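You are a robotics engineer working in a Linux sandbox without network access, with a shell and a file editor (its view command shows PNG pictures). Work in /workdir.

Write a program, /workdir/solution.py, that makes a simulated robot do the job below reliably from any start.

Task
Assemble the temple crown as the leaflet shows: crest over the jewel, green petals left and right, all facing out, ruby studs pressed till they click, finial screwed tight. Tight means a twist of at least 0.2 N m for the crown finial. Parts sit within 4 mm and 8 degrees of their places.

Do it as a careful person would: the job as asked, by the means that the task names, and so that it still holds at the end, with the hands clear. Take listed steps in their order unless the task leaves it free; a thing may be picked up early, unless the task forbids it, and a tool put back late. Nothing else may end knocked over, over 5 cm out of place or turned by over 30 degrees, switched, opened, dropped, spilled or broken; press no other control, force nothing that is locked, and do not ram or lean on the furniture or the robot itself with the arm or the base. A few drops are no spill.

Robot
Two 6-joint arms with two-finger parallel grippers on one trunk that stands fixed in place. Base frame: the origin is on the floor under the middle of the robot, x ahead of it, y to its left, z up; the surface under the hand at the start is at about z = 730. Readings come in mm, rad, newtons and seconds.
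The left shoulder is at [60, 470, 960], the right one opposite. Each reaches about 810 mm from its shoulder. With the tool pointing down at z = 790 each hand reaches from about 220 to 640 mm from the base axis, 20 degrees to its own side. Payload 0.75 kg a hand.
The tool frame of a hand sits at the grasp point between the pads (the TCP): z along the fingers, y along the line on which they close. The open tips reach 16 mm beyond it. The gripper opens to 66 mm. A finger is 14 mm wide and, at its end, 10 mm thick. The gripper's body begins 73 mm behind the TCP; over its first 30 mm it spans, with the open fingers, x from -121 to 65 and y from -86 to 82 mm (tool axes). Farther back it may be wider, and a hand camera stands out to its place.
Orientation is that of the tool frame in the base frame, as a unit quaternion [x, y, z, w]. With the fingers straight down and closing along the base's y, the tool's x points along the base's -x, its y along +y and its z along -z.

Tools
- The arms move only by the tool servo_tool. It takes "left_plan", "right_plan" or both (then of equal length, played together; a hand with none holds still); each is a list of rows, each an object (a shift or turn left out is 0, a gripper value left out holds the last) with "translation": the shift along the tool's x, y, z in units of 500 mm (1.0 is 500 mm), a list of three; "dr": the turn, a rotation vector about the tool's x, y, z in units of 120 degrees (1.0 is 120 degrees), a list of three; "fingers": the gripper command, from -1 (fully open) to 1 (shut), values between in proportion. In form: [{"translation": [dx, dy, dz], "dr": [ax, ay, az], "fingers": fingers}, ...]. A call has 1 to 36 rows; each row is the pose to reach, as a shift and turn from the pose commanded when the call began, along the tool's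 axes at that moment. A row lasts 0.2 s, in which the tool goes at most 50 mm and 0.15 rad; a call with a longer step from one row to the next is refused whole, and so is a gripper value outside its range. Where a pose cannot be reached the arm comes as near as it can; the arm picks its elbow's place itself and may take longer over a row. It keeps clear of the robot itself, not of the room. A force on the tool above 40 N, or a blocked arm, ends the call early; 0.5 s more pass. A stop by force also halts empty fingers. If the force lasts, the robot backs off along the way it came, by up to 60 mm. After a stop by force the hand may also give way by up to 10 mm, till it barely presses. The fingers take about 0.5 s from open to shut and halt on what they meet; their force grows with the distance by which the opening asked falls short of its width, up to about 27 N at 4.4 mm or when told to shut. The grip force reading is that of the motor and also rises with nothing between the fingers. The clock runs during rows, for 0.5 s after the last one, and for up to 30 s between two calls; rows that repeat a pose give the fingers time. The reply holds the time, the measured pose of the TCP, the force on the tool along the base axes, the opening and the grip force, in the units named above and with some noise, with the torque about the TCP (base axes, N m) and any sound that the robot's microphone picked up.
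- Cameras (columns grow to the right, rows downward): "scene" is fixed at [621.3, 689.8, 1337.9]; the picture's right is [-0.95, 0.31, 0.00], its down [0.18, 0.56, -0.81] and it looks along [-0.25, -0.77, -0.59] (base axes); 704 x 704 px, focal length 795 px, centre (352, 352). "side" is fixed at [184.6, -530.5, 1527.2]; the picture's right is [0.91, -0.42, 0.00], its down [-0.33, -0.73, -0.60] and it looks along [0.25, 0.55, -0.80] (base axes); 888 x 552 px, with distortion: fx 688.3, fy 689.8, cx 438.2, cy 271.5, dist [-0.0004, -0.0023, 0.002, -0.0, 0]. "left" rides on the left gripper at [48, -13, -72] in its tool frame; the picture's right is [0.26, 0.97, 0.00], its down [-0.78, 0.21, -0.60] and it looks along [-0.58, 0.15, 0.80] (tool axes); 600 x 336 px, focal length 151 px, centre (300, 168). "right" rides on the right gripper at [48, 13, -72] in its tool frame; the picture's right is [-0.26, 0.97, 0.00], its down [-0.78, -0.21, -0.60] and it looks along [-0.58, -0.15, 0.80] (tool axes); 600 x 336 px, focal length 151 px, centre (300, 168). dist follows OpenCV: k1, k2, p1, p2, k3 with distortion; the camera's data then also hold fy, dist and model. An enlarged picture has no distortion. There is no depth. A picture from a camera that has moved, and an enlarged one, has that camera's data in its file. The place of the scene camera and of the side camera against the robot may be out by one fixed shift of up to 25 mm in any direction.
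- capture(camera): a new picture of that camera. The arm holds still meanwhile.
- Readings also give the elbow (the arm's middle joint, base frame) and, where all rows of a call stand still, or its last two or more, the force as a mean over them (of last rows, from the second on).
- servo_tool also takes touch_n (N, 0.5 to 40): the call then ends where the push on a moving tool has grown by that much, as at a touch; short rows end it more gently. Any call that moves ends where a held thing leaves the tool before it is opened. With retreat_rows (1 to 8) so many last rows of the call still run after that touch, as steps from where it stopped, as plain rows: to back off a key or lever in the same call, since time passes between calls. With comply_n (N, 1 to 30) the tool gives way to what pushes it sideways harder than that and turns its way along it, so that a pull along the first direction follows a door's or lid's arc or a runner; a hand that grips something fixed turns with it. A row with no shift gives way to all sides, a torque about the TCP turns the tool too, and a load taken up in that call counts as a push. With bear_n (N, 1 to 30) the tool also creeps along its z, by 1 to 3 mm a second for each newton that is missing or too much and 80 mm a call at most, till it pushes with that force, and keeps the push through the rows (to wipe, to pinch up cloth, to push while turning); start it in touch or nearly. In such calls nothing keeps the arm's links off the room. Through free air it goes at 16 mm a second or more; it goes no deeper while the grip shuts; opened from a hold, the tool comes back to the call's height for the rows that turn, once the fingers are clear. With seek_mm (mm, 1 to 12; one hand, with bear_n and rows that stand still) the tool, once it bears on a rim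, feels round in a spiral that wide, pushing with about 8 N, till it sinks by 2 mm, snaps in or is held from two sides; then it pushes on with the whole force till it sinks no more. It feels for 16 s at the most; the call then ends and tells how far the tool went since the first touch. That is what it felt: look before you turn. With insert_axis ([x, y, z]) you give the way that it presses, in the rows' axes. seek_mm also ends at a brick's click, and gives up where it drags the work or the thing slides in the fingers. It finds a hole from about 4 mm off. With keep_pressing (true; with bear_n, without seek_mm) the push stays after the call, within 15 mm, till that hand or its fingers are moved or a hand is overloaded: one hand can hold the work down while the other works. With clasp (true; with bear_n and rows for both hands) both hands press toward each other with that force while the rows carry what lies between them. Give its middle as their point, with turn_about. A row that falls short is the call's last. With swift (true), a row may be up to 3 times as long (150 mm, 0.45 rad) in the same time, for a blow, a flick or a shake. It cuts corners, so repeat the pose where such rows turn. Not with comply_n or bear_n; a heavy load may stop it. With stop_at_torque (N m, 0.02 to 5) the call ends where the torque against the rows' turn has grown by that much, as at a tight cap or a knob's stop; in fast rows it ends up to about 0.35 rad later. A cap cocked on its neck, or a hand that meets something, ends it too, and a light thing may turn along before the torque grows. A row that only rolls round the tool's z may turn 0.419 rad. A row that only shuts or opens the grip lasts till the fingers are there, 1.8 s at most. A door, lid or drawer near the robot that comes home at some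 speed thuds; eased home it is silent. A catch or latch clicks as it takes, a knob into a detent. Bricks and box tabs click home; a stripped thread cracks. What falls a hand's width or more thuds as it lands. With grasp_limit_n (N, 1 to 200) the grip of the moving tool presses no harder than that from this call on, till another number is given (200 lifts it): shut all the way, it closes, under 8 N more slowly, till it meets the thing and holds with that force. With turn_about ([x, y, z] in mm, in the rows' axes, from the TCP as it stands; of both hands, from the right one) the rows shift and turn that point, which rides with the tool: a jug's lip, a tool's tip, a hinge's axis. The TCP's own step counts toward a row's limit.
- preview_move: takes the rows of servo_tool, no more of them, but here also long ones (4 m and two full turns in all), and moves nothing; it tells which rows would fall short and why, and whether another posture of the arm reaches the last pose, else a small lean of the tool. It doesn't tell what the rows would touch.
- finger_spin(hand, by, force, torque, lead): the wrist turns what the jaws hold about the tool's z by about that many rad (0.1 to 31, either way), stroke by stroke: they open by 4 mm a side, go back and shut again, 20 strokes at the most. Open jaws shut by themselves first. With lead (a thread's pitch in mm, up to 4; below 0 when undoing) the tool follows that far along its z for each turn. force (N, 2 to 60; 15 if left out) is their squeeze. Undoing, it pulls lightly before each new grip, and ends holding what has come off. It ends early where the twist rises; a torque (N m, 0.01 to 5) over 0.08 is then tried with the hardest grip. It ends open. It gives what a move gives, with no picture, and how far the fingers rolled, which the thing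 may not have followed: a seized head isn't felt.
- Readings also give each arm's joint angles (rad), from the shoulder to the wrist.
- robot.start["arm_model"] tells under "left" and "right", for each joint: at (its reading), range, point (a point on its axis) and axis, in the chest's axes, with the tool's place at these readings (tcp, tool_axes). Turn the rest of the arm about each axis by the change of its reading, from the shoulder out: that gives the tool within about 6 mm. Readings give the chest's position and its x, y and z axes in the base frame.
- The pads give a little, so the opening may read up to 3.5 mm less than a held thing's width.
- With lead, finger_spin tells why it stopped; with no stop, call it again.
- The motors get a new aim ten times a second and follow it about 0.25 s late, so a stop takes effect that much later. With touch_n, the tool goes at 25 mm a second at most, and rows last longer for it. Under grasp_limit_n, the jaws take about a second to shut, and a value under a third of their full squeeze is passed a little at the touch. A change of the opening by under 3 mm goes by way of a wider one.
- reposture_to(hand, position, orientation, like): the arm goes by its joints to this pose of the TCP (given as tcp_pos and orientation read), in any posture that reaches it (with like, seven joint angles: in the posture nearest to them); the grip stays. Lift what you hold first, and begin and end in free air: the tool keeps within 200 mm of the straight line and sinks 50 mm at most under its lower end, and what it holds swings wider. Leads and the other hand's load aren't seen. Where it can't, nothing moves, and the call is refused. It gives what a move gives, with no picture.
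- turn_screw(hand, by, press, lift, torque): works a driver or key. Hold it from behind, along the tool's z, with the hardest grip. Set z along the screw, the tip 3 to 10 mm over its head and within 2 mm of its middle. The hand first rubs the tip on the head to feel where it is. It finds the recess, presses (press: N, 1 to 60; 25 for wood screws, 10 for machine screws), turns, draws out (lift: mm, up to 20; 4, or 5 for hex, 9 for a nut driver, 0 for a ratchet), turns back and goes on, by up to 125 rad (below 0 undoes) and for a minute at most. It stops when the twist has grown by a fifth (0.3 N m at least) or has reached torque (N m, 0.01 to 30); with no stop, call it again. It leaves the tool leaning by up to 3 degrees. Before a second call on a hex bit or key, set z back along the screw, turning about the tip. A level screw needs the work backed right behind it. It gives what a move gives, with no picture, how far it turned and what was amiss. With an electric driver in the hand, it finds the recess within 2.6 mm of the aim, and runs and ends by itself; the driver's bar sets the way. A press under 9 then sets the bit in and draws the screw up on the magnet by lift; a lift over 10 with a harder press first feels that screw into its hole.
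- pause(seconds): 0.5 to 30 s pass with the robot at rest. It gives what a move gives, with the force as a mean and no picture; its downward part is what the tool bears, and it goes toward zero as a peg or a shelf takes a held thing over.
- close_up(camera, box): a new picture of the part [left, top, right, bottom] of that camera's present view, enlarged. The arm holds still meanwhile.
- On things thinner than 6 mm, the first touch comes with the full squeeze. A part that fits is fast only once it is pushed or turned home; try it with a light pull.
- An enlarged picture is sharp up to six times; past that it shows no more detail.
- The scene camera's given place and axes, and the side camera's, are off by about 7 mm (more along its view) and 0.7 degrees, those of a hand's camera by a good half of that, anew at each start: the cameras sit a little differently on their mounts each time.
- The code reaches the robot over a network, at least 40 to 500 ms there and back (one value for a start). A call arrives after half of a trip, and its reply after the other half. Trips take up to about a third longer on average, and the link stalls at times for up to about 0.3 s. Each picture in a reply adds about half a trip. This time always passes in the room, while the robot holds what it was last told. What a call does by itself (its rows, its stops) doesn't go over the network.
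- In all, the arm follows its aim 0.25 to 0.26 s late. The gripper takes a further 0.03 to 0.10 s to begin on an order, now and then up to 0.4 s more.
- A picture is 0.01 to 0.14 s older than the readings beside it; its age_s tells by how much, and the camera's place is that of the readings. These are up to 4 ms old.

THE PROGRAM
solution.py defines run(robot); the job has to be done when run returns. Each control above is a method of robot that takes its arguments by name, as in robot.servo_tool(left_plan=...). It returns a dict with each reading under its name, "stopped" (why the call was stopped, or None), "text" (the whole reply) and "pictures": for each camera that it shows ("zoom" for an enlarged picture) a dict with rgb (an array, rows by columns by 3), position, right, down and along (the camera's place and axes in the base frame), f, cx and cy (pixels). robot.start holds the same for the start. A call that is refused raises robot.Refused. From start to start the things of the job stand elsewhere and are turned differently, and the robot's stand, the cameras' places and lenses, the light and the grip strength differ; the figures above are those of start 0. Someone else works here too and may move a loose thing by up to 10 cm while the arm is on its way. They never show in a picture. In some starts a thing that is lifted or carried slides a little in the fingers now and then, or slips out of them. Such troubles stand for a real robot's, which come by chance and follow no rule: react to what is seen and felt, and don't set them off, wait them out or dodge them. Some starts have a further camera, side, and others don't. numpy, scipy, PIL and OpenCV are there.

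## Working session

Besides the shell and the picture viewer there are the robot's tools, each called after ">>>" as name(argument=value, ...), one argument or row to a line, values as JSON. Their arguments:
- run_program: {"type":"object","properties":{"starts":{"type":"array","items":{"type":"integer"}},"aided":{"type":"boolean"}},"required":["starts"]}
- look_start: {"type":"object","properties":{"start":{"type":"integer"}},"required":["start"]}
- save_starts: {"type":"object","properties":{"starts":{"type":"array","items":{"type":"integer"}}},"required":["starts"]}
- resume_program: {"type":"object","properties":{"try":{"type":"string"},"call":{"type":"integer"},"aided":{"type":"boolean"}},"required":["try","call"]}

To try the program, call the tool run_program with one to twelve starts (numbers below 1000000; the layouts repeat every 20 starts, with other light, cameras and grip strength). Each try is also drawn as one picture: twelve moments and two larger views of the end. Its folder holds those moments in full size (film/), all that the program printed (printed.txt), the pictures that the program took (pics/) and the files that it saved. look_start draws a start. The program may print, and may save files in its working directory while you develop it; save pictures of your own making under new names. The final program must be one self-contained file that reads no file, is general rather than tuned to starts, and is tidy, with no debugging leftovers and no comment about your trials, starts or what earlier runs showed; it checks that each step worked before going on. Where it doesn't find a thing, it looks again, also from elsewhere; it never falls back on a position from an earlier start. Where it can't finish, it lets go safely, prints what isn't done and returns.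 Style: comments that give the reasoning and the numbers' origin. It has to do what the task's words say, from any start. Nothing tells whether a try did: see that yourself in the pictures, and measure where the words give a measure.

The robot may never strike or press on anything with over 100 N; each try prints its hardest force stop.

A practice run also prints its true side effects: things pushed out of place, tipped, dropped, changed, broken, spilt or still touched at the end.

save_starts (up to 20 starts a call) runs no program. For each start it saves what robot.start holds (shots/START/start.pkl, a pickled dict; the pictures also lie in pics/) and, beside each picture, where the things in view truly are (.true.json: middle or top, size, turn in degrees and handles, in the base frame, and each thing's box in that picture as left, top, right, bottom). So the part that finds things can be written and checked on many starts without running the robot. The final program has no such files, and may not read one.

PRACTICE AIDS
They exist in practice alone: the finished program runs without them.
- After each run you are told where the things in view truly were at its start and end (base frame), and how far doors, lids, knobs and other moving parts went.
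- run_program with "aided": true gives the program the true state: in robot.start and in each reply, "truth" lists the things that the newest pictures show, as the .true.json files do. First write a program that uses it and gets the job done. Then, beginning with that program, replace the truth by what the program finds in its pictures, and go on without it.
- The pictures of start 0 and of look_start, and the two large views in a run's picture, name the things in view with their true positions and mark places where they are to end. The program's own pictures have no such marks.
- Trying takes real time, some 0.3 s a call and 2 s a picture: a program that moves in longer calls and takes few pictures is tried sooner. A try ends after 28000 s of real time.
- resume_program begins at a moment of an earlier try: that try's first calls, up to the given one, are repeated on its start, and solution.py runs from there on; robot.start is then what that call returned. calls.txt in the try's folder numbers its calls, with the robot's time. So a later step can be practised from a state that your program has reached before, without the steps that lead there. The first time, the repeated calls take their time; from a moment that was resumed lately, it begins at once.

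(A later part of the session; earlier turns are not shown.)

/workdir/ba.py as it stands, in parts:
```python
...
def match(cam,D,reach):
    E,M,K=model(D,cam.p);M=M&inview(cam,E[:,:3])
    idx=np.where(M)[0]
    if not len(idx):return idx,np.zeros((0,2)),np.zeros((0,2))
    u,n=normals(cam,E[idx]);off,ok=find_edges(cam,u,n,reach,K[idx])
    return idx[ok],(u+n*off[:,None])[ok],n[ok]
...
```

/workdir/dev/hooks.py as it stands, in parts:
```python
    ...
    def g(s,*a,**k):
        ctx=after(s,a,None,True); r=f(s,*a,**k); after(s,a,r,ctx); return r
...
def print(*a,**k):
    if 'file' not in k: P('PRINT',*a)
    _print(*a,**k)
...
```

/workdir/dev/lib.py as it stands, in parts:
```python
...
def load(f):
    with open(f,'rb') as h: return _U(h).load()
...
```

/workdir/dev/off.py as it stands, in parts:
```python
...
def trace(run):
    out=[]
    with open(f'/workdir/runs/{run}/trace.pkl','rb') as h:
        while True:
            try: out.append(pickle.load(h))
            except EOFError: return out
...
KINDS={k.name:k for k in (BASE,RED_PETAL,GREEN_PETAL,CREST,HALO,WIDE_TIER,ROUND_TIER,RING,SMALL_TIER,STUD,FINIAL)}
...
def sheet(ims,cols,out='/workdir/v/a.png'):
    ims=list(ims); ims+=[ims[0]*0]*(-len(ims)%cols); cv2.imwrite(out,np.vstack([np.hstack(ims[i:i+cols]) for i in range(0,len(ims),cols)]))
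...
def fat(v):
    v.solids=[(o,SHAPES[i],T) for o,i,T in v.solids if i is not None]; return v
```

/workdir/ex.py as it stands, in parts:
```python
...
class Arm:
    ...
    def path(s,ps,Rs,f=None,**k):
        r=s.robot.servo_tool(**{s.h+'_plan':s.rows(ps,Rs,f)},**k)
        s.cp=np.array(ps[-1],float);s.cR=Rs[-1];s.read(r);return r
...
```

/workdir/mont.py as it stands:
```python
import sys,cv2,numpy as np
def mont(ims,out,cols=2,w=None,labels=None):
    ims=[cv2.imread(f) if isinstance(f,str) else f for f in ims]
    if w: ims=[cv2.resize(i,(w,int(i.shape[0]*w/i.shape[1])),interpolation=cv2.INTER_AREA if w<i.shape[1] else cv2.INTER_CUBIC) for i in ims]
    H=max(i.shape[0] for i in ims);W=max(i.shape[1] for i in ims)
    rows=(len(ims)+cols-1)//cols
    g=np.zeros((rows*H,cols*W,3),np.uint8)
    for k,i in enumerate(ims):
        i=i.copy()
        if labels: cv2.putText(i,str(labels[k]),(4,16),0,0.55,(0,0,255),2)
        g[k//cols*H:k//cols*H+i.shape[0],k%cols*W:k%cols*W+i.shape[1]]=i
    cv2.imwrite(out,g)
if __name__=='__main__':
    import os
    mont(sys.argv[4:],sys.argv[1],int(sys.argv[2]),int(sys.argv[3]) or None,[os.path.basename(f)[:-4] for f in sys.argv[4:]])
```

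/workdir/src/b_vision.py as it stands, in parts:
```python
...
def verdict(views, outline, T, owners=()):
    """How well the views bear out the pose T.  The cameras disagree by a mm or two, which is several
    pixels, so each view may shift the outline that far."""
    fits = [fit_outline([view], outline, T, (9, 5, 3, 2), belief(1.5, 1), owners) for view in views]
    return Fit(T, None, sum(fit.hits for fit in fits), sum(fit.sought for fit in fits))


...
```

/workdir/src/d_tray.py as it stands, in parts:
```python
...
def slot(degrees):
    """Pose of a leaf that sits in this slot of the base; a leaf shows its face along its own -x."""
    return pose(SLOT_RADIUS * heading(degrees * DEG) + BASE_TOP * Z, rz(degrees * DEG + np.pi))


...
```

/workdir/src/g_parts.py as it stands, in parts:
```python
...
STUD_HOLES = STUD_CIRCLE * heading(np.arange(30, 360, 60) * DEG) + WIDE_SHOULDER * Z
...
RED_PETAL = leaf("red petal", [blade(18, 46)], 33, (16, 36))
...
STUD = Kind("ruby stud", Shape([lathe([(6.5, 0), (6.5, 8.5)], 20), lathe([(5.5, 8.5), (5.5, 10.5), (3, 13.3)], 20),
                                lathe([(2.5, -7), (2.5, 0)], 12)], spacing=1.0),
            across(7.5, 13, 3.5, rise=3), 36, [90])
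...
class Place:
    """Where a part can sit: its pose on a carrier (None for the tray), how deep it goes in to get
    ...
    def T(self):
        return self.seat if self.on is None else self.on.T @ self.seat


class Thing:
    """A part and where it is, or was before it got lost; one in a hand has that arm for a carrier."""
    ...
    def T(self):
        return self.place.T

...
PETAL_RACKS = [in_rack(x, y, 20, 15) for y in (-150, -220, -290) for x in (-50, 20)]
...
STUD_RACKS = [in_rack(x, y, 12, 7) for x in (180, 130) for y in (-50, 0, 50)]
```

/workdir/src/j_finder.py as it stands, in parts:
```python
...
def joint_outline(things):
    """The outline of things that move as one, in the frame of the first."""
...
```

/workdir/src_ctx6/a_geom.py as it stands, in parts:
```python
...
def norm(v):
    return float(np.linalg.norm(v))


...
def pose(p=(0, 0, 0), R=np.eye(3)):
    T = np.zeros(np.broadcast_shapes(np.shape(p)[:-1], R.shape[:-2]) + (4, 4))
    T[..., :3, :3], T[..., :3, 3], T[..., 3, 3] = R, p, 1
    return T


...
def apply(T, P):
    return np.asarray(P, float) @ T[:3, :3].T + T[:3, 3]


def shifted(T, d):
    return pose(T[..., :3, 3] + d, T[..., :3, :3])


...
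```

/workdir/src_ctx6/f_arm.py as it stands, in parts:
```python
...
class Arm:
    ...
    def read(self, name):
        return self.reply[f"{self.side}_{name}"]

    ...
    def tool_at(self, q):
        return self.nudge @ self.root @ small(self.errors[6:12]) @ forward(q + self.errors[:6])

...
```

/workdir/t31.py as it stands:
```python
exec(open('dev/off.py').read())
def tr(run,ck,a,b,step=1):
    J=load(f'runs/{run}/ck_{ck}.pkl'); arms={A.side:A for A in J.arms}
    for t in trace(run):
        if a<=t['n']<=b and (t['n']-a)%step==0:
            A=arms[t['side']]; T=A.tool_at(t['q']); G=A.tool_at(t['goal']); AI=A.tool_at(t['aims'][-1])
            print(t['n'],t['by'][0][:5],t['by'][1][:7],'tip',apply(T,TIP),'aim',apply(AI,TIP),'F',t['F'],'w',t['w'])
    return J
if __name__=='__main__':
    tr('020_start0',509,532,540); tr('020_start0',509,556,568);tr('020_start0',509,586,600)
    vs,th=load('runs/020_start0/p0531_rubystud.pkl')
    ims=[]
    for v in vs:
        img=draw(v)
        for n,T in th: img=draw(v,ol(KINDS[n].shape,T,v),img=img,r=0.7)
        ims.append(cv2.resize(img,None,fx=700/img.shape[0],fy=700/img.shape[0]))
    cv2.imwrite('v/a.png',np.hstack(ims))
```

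```bash
cd /workdir && cat > t36.py <<'E'
exec(open('dev/off.py').read())
import collections
D=collections.defaultdict(list)
for s in (0,1,5,8,10,14):
    run=f'020_start{s}'; tr=trace(run); first=False; byn={t['n']:t for t in tr}
    J=load(sorted(glob.glob(f'runs/{run}/ck_*'))[0]); arms={a.side:a for a in J.arms}
    for l in open(f'runs/{run}/log.txt'):
        if ' grip 0 ' in l: first=True; n=int(l[1:].split()[0]); seen=False
        m=re.match(r'\[(\d+) \d+\]\s+fit (.+) (\d) v (\d+) ([\d.]+) \[(.*?)\] \[(.*?)\]',l)
        if m and first and m[2] not in('base',) and not (m[2]=='wide tier' and 'stud' in cur):
            t=[t for t in tr if t['n']<=int(m[1])][-1]
            if t['w']>55 or t['w']<1 or t['n']==n or t['by'][1]!='descend': continue
            R=arms[t['side']].tool_at(t['q'])[:3,:3]
            D[m[2].split()[-1] if 'tier' not in m[2] else m[2]].append(np.r_[int(m[4]),float(m[5]),R.T@np.array(m[6].split(),float),R.T@np.array(m[7].split(),float)]); first=False
        if '==' in l: cur=l
np.set_printoptions(precision=2)
for k,v in D.items():
    v=np.array(v); print(k,len(v),'hits',np.percentile(v[:,0],[0,50]),'share',np.percentile(v[:,1],[0,10,50])); g=v[v[:,1]>0.48]; print('    median',np.median(g[:,2:],0),'90%',np.percentile(np.abs(g[:,2:]),90,axis=0),'max',np.abs(g[:,2:]).max(0))
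E
python3 t36.py
```

```text
crest 6 hits [102. 264.] share [0.78 0.79 0.88]
    median [-0.5   0.01  1.36  0.08 -1.15 -0.04] 90% [2.85 0.65 4.13 0.66 3.65 0.6 ] max [3.44 0.8  4.21 0.66 5.1  0.74]
petal 40 hits [ 87. 242.] share [0.65 0.78 0.87]
    median [ 0.01 -0.07  0.33  0.1  -0.09  0.08] 90% [0.94 0.38 1.29 0.54 0.8  0.81] max [3.15 0.49 7.68 0.8  1.59 1.24]
wide tier 19 hits [111. 667.] share [0.67 0.7  0.77]
    median [ 0.09 -0.02  0.12  0.01 -0.    0.  ] 90% [0.74 0.97 0.4  0.64 0.42 1.49] max [0.98 1.29 0.58 2.63 1.11 6.7 ]
stud 30 hits [23. 98.] share [0.23 0.64 0.75]
    median [-0.02 -0.   -0.51 -0.18 -2.39  0.07] 90% [1.37 0.42 1.38 1.36 7.11 0.43] max [ 2.18  1.02  2.02  2.76 11.08  0.88]
small tier 1 hits [123. 123.] share [0.87 0.87 0.87]
    median [ 0.18 -0.52 -0.35  0.62 -1.23 -0.64] 90% [0.18 0.52 0.35 0.62 1.23 0.64] max [0.18 0.52 0.35 0.62 1.23 0.64]
finial 2 hits [122.  140.5] share [0.56 0.56 0.58]
    median [-1.15  0.11  0.79  0.09  1.09 -0.29] 90% [1.2  0.3  1.14 0.15 2.56 0.29] max [1.21 0.32 1.22 0.16 2.78 0.29]
```

```bash
cd /workdir && grep -n "def fat" -A8 dev/off.py; cat > t37.py <<'E'
exec(open('dev/off.py').read())
def shrink(v,at,ppm):
    k=min(1,ppm*norm(at-v.eye)/v.f); w=copy.copy(v)
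    w.rgb=cv2.resize(v.rgb,None,fx=k,fy=k,interpolation=cv2.INTER_AREA); w.f=v.f*k; w.c=(v.c+.5)*k-.5; w.size=np.array(w.rgb.shape[1::-1]); return w,v.f/norm(at-v.eye)
for f in ['020_start8/p0505','020_start14/p0747','020_start5/p0874','020_start0/p0509','020_start1/p1116','020_start0/p0601']:
    g=sorted(glob.glob('runs/'+f[:-4]+'0*.pkl')+glob.glob('runs/'+f[:-4]+'1*.pkl')); g=[x for x in g if int(os.path.basename(x)[1:5])<=int(f[-4:])][-1]
    vs,th=load(g); vs=[fat(v) for v in vs]
    things=[Thing(KINDS[n],Place(None,T)) for n,T in th[1:]]; own=[n for n,T in th[1:]]
    out=[]
    for ppm in (99,4,3):
        ws=[shrink(v,60*Z,ppm)[0] for v in vs]; o=joint_outline(things)
        out.append([round(verdict(ws,o,shifted(things[0].T,d),own).share,2) for d in (0*X,8*X,8*Y,-8*X)])
    print(g,[round(shrink(v,60*Z,9)[1],1) for v in vs],out)
E
python3 t37.py
```

```text
87:def fat(v):
88-    v.solids=[(o,SHAPES[i],T) for o,i,T in v.solids if i is not None]; return v
runs/020_start8/p0488_rubystud.pkl [2.9] [[np.float64(0.54), np.float64(0.24), np.float64(0.18), np.float64(0.19)], [np.float64(0.54), np.float64(0.24), np.float64(0.18), np.float64(0.19)], [np.float64(0.54), np.float64(0.24), np.float64(0.18), np.float64(0.19)]]
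runs/020_start14/p0728_rubystud.pkl [2.9, 4.9, 3.9] [[np.float64(0.65), np.float64(0.23), np.float64(0.28), np.float64(0.24)], [np.float64(0.66), np.float64(0.23), np.float64(0.27), np.float64(0.24)], [np.float64(0.7), np.float64(0.25), np.float64(0.3), np.float64(0.26)]]
runs/020_start5/p0853_smalltier.pkl [1.6, 4.8] [[np.float64(0.67), np.float64(0.25), np.float64(0.25), np.float64(0.24)], [np.float64(0.68), np.float64(0.26), np.float64(0.26), np.float64(0.25)], [np.float64(0.7), np.float64(0.28), np.float64(0.28), np.float64(0.27)]]
runs/020_start0/p0509_rubystud.pkl [2.9, 5.1] [[np.float64(0.59), np.float64(0.19), np.float64(0.2), np.float64(0.18)], [np.float64(0.61), np.float64(0.22), np.float64(0.22), np.float64(0.19)], [np.float64(0.66), np.float64(0.24), np.float64(0.25), np.float64(0.21)]]
runs/020_start1/p1116_finial.pkl [1.2, 3.7, 2.9] [[np.float64(0.24), np.float64(0.2), np.float64(0.25), np.float64(0.27)], [np.float64(0.24), np.float64(0.2), np.float64(0.25), np.float64(0.27)], [np.float64(0.24), np.float64(0.21), np.float64(0.26), np.float64(0.28)]]
runs/020_start0/p0601_rubystud.pkl [3.1, 5.1] [[np.float64(0.1), np.float64(0.12), np.float64(0.08), np.float64(0.08)], [np.float64(0.11), np.float64(0.13), np.float64(0.09), np.float64(0.08)], [np.float64(0.13), np.float64(0.14), np.float64(0.1), np.float64(0.1)]]
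```

```bash
cd /workdir && cat > t38.py <<'E'
exec(open('dev/off.py').read())
import collections
for s in (0,1,5,8,10,14):
    R=collections.defaultdict(list)
    for l in open(f'runs/020_start{s}/log.txt'):
        m=re.search(r'verdict (.+) (\d+) ([\d.]+)',l)
        if m: R[m[1].split()[-1] if 'tier' not in m[1] else m[1]].append(float(m[3]))
    print(s,{k:(min(v),float(np.median(v))) for k,v in R.items()})
null=collections.defaultdict(list)
for s in (1,5,10,14):
    for f in sorted(glob.glob(f'runs/020_start{s}/p0*_rubystud.pkl')+glob.glob(f'runs/020_start{s}/p0*petal.pkl')):
        vs,th=load(f); vs=[fat(v) for v in vs]; occupied=[T[:3,3] for v in vs for o,sh,T in v.solids]
        if 'stud' in f:
            W=[T for n,T in th if n=='wide tier'][0]; cands=[('hole',STUD,W@pose(h)) for h in STUD_HOLES]+[('rack',STUD,p.T) for p in STUD_RACKS]
        else: cands=[('slot',RED_PETAL,th[1][1]@slot(a)) for a in range(0,360,45)]+[('prack',RED_PETAL,p.T) for p in PETAL_RACKS]
        for nm,k,T in cands:
            if min(norm(T[:3,3]-o) for o in occupied)>12:
                ft=verdict(vs,k.shape.outline,T,[])
                if ft.sought>20: null[nm].append(ft.share)
for k,v in null.items(): print(k,len(v),np.percentile(v,[50,90,99,100]).round(2).tolist())
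E
python3 t38.py
```

```text
0 {'crest': (0.88, 0.9), 'petal': (0.6, 0.81), 'wide tier': (0.76, 0.82), 'stud': (0.49, 0.56)}
1 {'crest': (0.85, 0.95), 'petal': (0.63, 0.82), 'wide tier': (0.79, 0.82), 'stud': (0.51, 0.63), 'round tier': (0.73, 0.85), 'ring': (0.8, 0.91), 'small tier': (0.75, 0.86), 'finial': (0.77, 0.79)}
5 {'crest': (0.73, 0.74), 'petal': (0.69, 0.805), 'wide tier': (0.77, 0.81), 'stud': (0.49, 0.605), 'round tier': (0.66, 0.75), 'ring': (0.81, 0.87), 'small tier': (0.82, 0.83), 'finial': (0.62, 0.65)}
8 {'crest': (0.8, 0.82), 'petal': (0.59, 0.735), 'wide tier': (0.77, 0.78), 'stud': (0.52, 0.765)}
10 {'crest': (0.82, 0.875), 'petal': (0.63, 0.81), 'wide tier': (0.69, 0.7), 'stud': (0.48, 0.675), 'round tier': (0.77, 0.81), 'ring': (0.83, 0.915), 'small tier': (0.76, 0.81), 'finial': (0.61, 0.725), 'halo': (0.74, 0.8049999999999999)}
14 {'crest': (0.89, 0.91), 'petal': (0.65, 0.81), 'wide tier': (0.75, 0.76), 'stud': (0.5, 0.63)}
slot 201 [0.11, 0.25, 0.38, 0.47]
prack 155 [0.15, 0.42, 0.69, 0.69]
hole 162 [0.27, 0.38, 0.47, 0.62]
rack 110 [0.16, 0.24, 0.4, 0.42]
```

```bash
cd /workdir && rm -f v/a.png && python3 - <<'E'
exec(open('/workdir/t31.py').read().split('if __name__')[0])
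J=load('runs/020_start1/ck_1070.pkl'); A=J.arms[0]
for t in trace('020_start1'):
    if 1096<=t['n']<=1112:
        T=A.tool_at(t['q']); print(t['n'],t['by'][0][:5],t['by'][1][:6],apply(T,16*Z)-168*Z,'aim',apply(A.tool_at(t['aims'][-1]),16*Z)-168*Z,'F',t['F'],'M %.2f'%t['M'][2],'w',t['w'],'dq',((t['aims'][-1]-t['q'])*1e3).round().astype(int),'q6 %.2f'%t['q'][5],len(t['aims']),'x',T[:2,0].round(2).tolist())
fs=sorted(glob.glob('runs/020_start1/pics/*.png'),key=lambda f:int(os.path.basename(f).split('_')[0])); print([os.path.basename(f) for f in fs[-20:]])
ims=[cv2.imread(f) for f in fs[-16:-4]]
sheet([cv2.resize(i,(450,int(450*i.shape[0]/i.shape[1]))) if i.shape[0]==i.shape[1] else cv2.resize(i[:,(i.shape[1]-i.shape[0])//2:][:,:i.shape[0]],(450,450)) for i in ims],4)
E
```

```text
1096 steer descen [-9.5 -1.2 12.5] aim [-8.8 -3.2 27.4] F [ 3.5 -4.9  0.2] M 0.04 w 24.5 dq [  0 -30   3  -2  -9   0] q6 2.17 1 x [1.0, -0.02]
1097 steer descen [-9.  -1.8  8.2] aim [-8.2 -3.1 22.6] F [ 3.7 -6.3  0.4] M 0.01 w 24.5 dq [ -1 -32   8   2 -11  -2] q6 2.18 1 x [1.0, -0.02]
1098 steer descen [-9.  -1.3  4.8] aim [-9.  -3.2 20.2] F [ 4.2 -5.5 -0.4] M 0.01 w 24.5 dq [ -1 -31   2  -3  -5  -2] q6 2.18 1 x [1.0, -0.02]
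1099 follo glide [-8.6 -0.8  1.9] aim [-9.4 -2.6  5.7] F [-1.5  2.9  4.8] M 0.06 w 24.5 dq [ -3 -10   6  -1 -10  -2] q6 2.18 1 x [1.0, -0.02]
1100 follo glide [-8.5 -0.9  1.8] aim [-9.4 -2.6  3.7] F [ 1.6 -1.1  9.9] M 0.03 w 24.5 dq [ -3 -10  11  -1 -16  -3] q6 2.18 1 x [1.0, -0.02]
1101 bear start_ [-8.6 -0.8  1.8] aim [-7.9  0.9 -0.6] F [-1.8  2.7  6.7] M -0.09 w 24.5 dq [ 2  1  6  2 -3 -5] q6 2.18 4 x [1.0, -0.02]
1105 roll screw_ [-4.5  3.1 -5.1] aim [-7.9  0.9 -0.6] F [ 1.4 -3.8  1. ] M 0.05 w 0.0 dq [   -7    -3    -9    -3    12 -2660] q6 0.15 37 x [-0.44, 0.9]
1106 roll stroke [-9.   0.7 -4.3] aim [-4.5  3.1 -5.1] F [-0.6 -2.9  0.7] M 0.12 w 0.0 dq [ 8  1  0  5 -2  6] q6 0.99 7 x [0.39, 0.92]
1107 roll stroke [-14.7  -1.1  -3.1] aim [-4.5  3.1 -5.1] F [-5.1  3.1  0. ] M 0.16 w 0.0 dq [ 17   3   1   9 -10   8] q6 1.84 7 x [0.95, 0.31]
1108 roll stroke [-13.7  -2.   -0.8] aim [-4.5  3.1 -5.1] F [-2.1 -1.7  4.4] M 0.17 w 0.0 dq [18  6  4  6 -8 10] q6 2.49 6 x [0.94, -0.33]
1109 roll screw_ [-13.1  -2.6  -0.9] aim [-4.5  3.1 -5.1] F [-2.8 -1.9  4.1] M 0.05 w 0.0 dq [17  5  5  6 -6 -7] q6 2.50 1 x [0.94, -0.34]
1110 relax screw_ [-14.4   0.   -0.7] aim [-4.5  3.1 -0.9] F [-5.3  5.9 -2.2] M 0.02 w 0.0 dq [17  5 -9  5 -2 -6] q6 2.50 2 x [0.94, -0.34]
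1111 follo grip [-13.8  -1.8   1.1] aim [-4.5  3.1 -0.9] F [-3.8  1.3  1. ] M 0.01 w 35.5 dq [18  2  2  7 -6 -6] q6 2.50 2 x [0.94, -0.34]
['1111_zoom.png', '1130_zoom.png', '1131_zoom.png', '1132_zoom.png', '1136_zoom.png', '1137_zoom.png', '1141_zoom.png', '1152_zoom.png', '1156_zoom.png', '1157_zoom.png', '1158_zoom.png', '1165_zoom.png', '1166_zoom.png', '1167_zoom.png', '1177_zoom.png', '1178_zoom.png', '1179_zoom.png', '1185_zoom.png', '1186_zoom.png', '1187_zoom.png']
```

View /workdir/v/a.png

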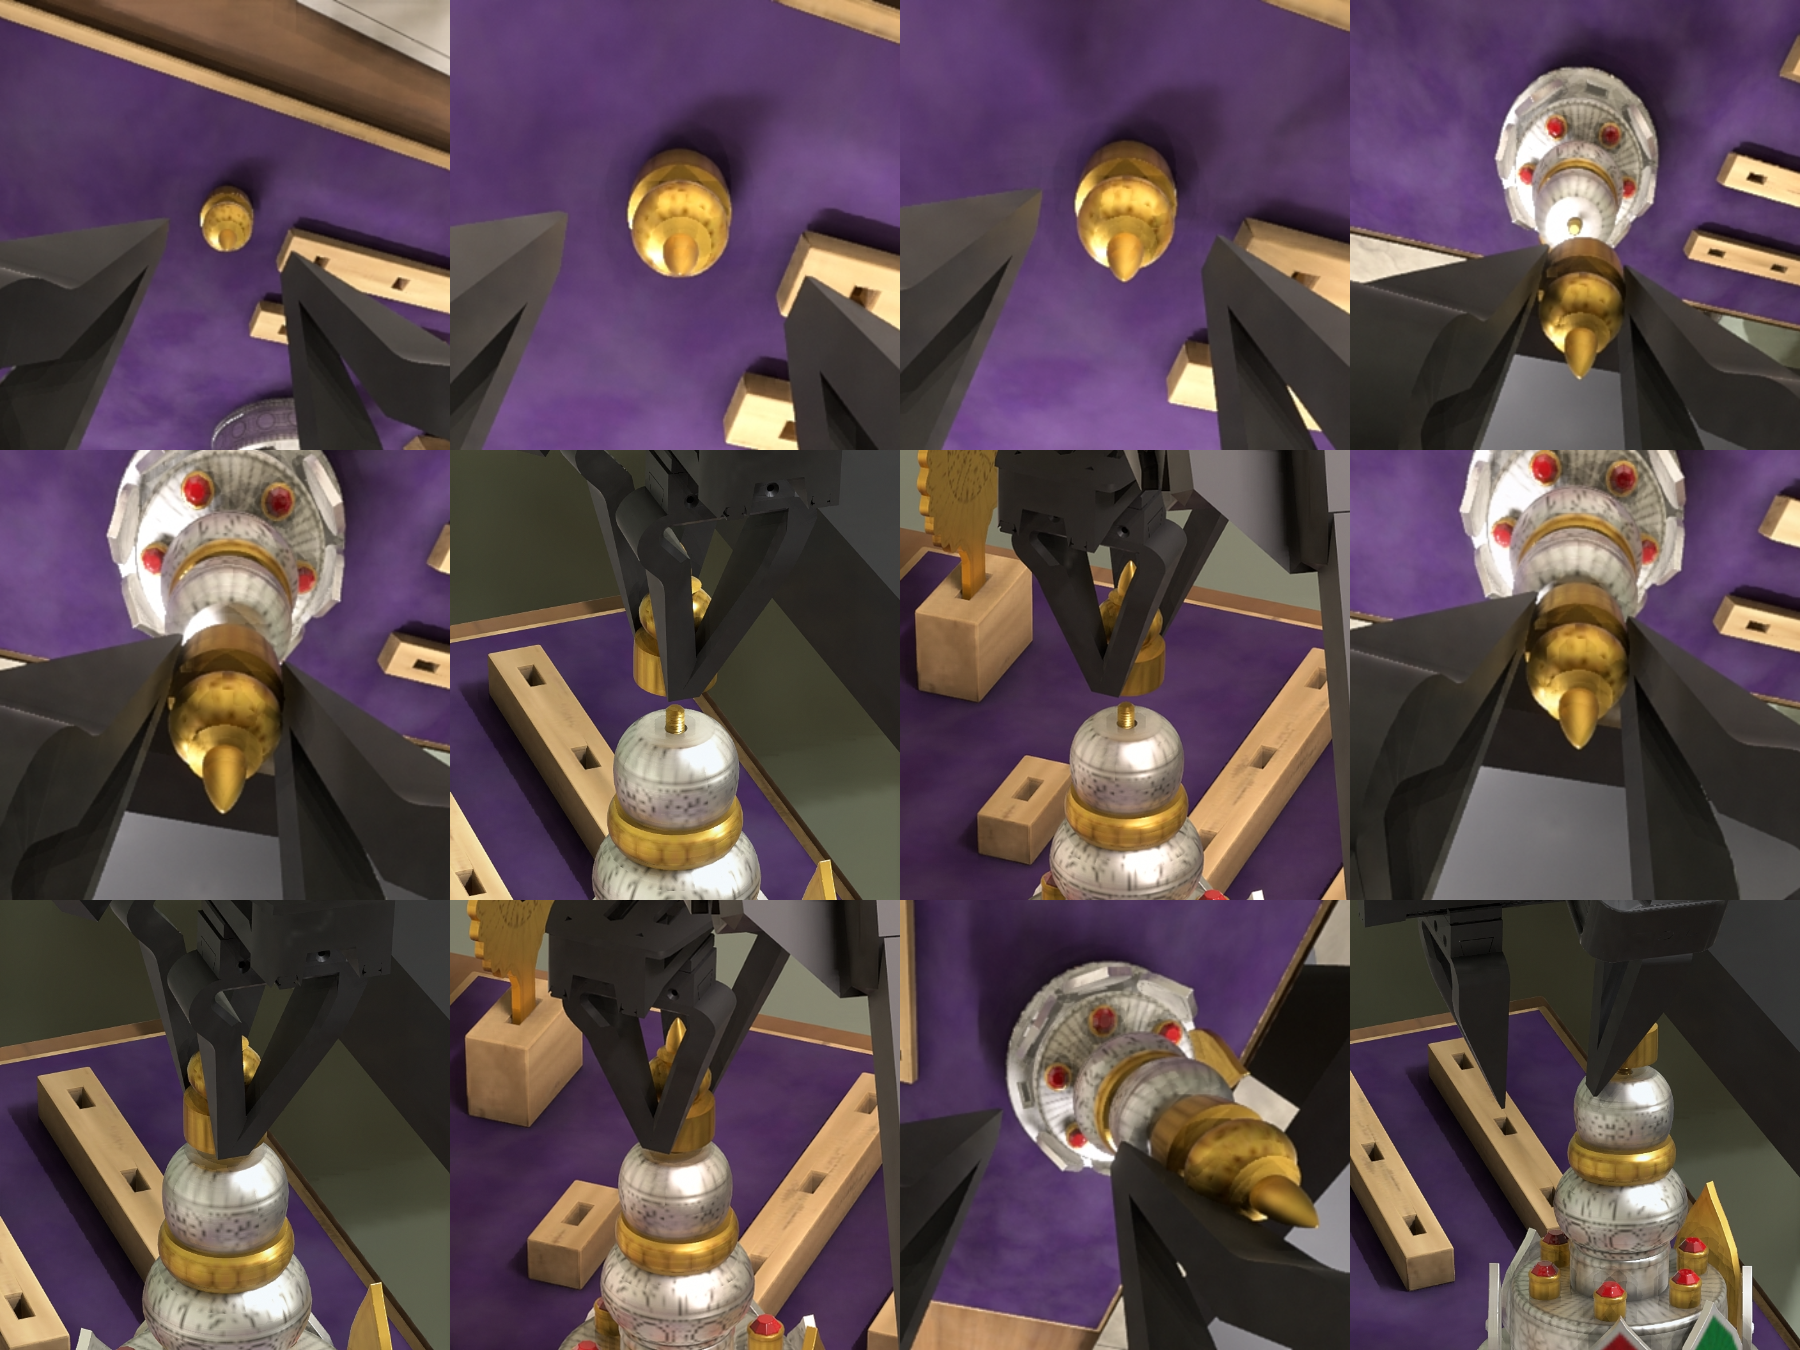

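```bash
cd /workdir && ls && wc -l src/*.py
```

```text
__pycache__
ba.pkl
ba.py
build.sh
dev
e1.py
e2.py
e3.py
ed.py
em.py
em2.py
ex.py
fixed.pkl
grid.py
m1.py
m2.py
mont.py
pics
runs
sc0.npy
shots
solution.py
src
src_ctx6
start0
summ.py
t1.py
t10.py
t11.py
t12.py
t13.py
t14.py
t15.py
t16.py
t17.py
t18.py
t2.py
t20.py
t21.py
t22.py
t23.py
t24.py
t25.py
t26.py
t27.py
t28.py
t29.py
t3.py
t30.py
t31.py
t32.py
t33.py
t34.py
t35.py
t36.py
t37.py
t38.py
t4.py
t5.py
t6.py
t7.py
t8.py
t9.py
v
vis.py
   121 src/a_geom.py
   246 src/b_vision.py
   107 src/c_shape.py
   111 src/d_tray.py
    24 src/e_hand.py
   302 src/f_arm.py
   141 src/g_parts.py
   151 src/h_plan.py
   195 src/i_room.py
   117 src/j_finder.py
   151 src/k_survey.py
   186 src/l_handling.py
   127 src/m_carry.py
   103 src/n_screw.py
   115 src/o_job.py
  2197 total
```

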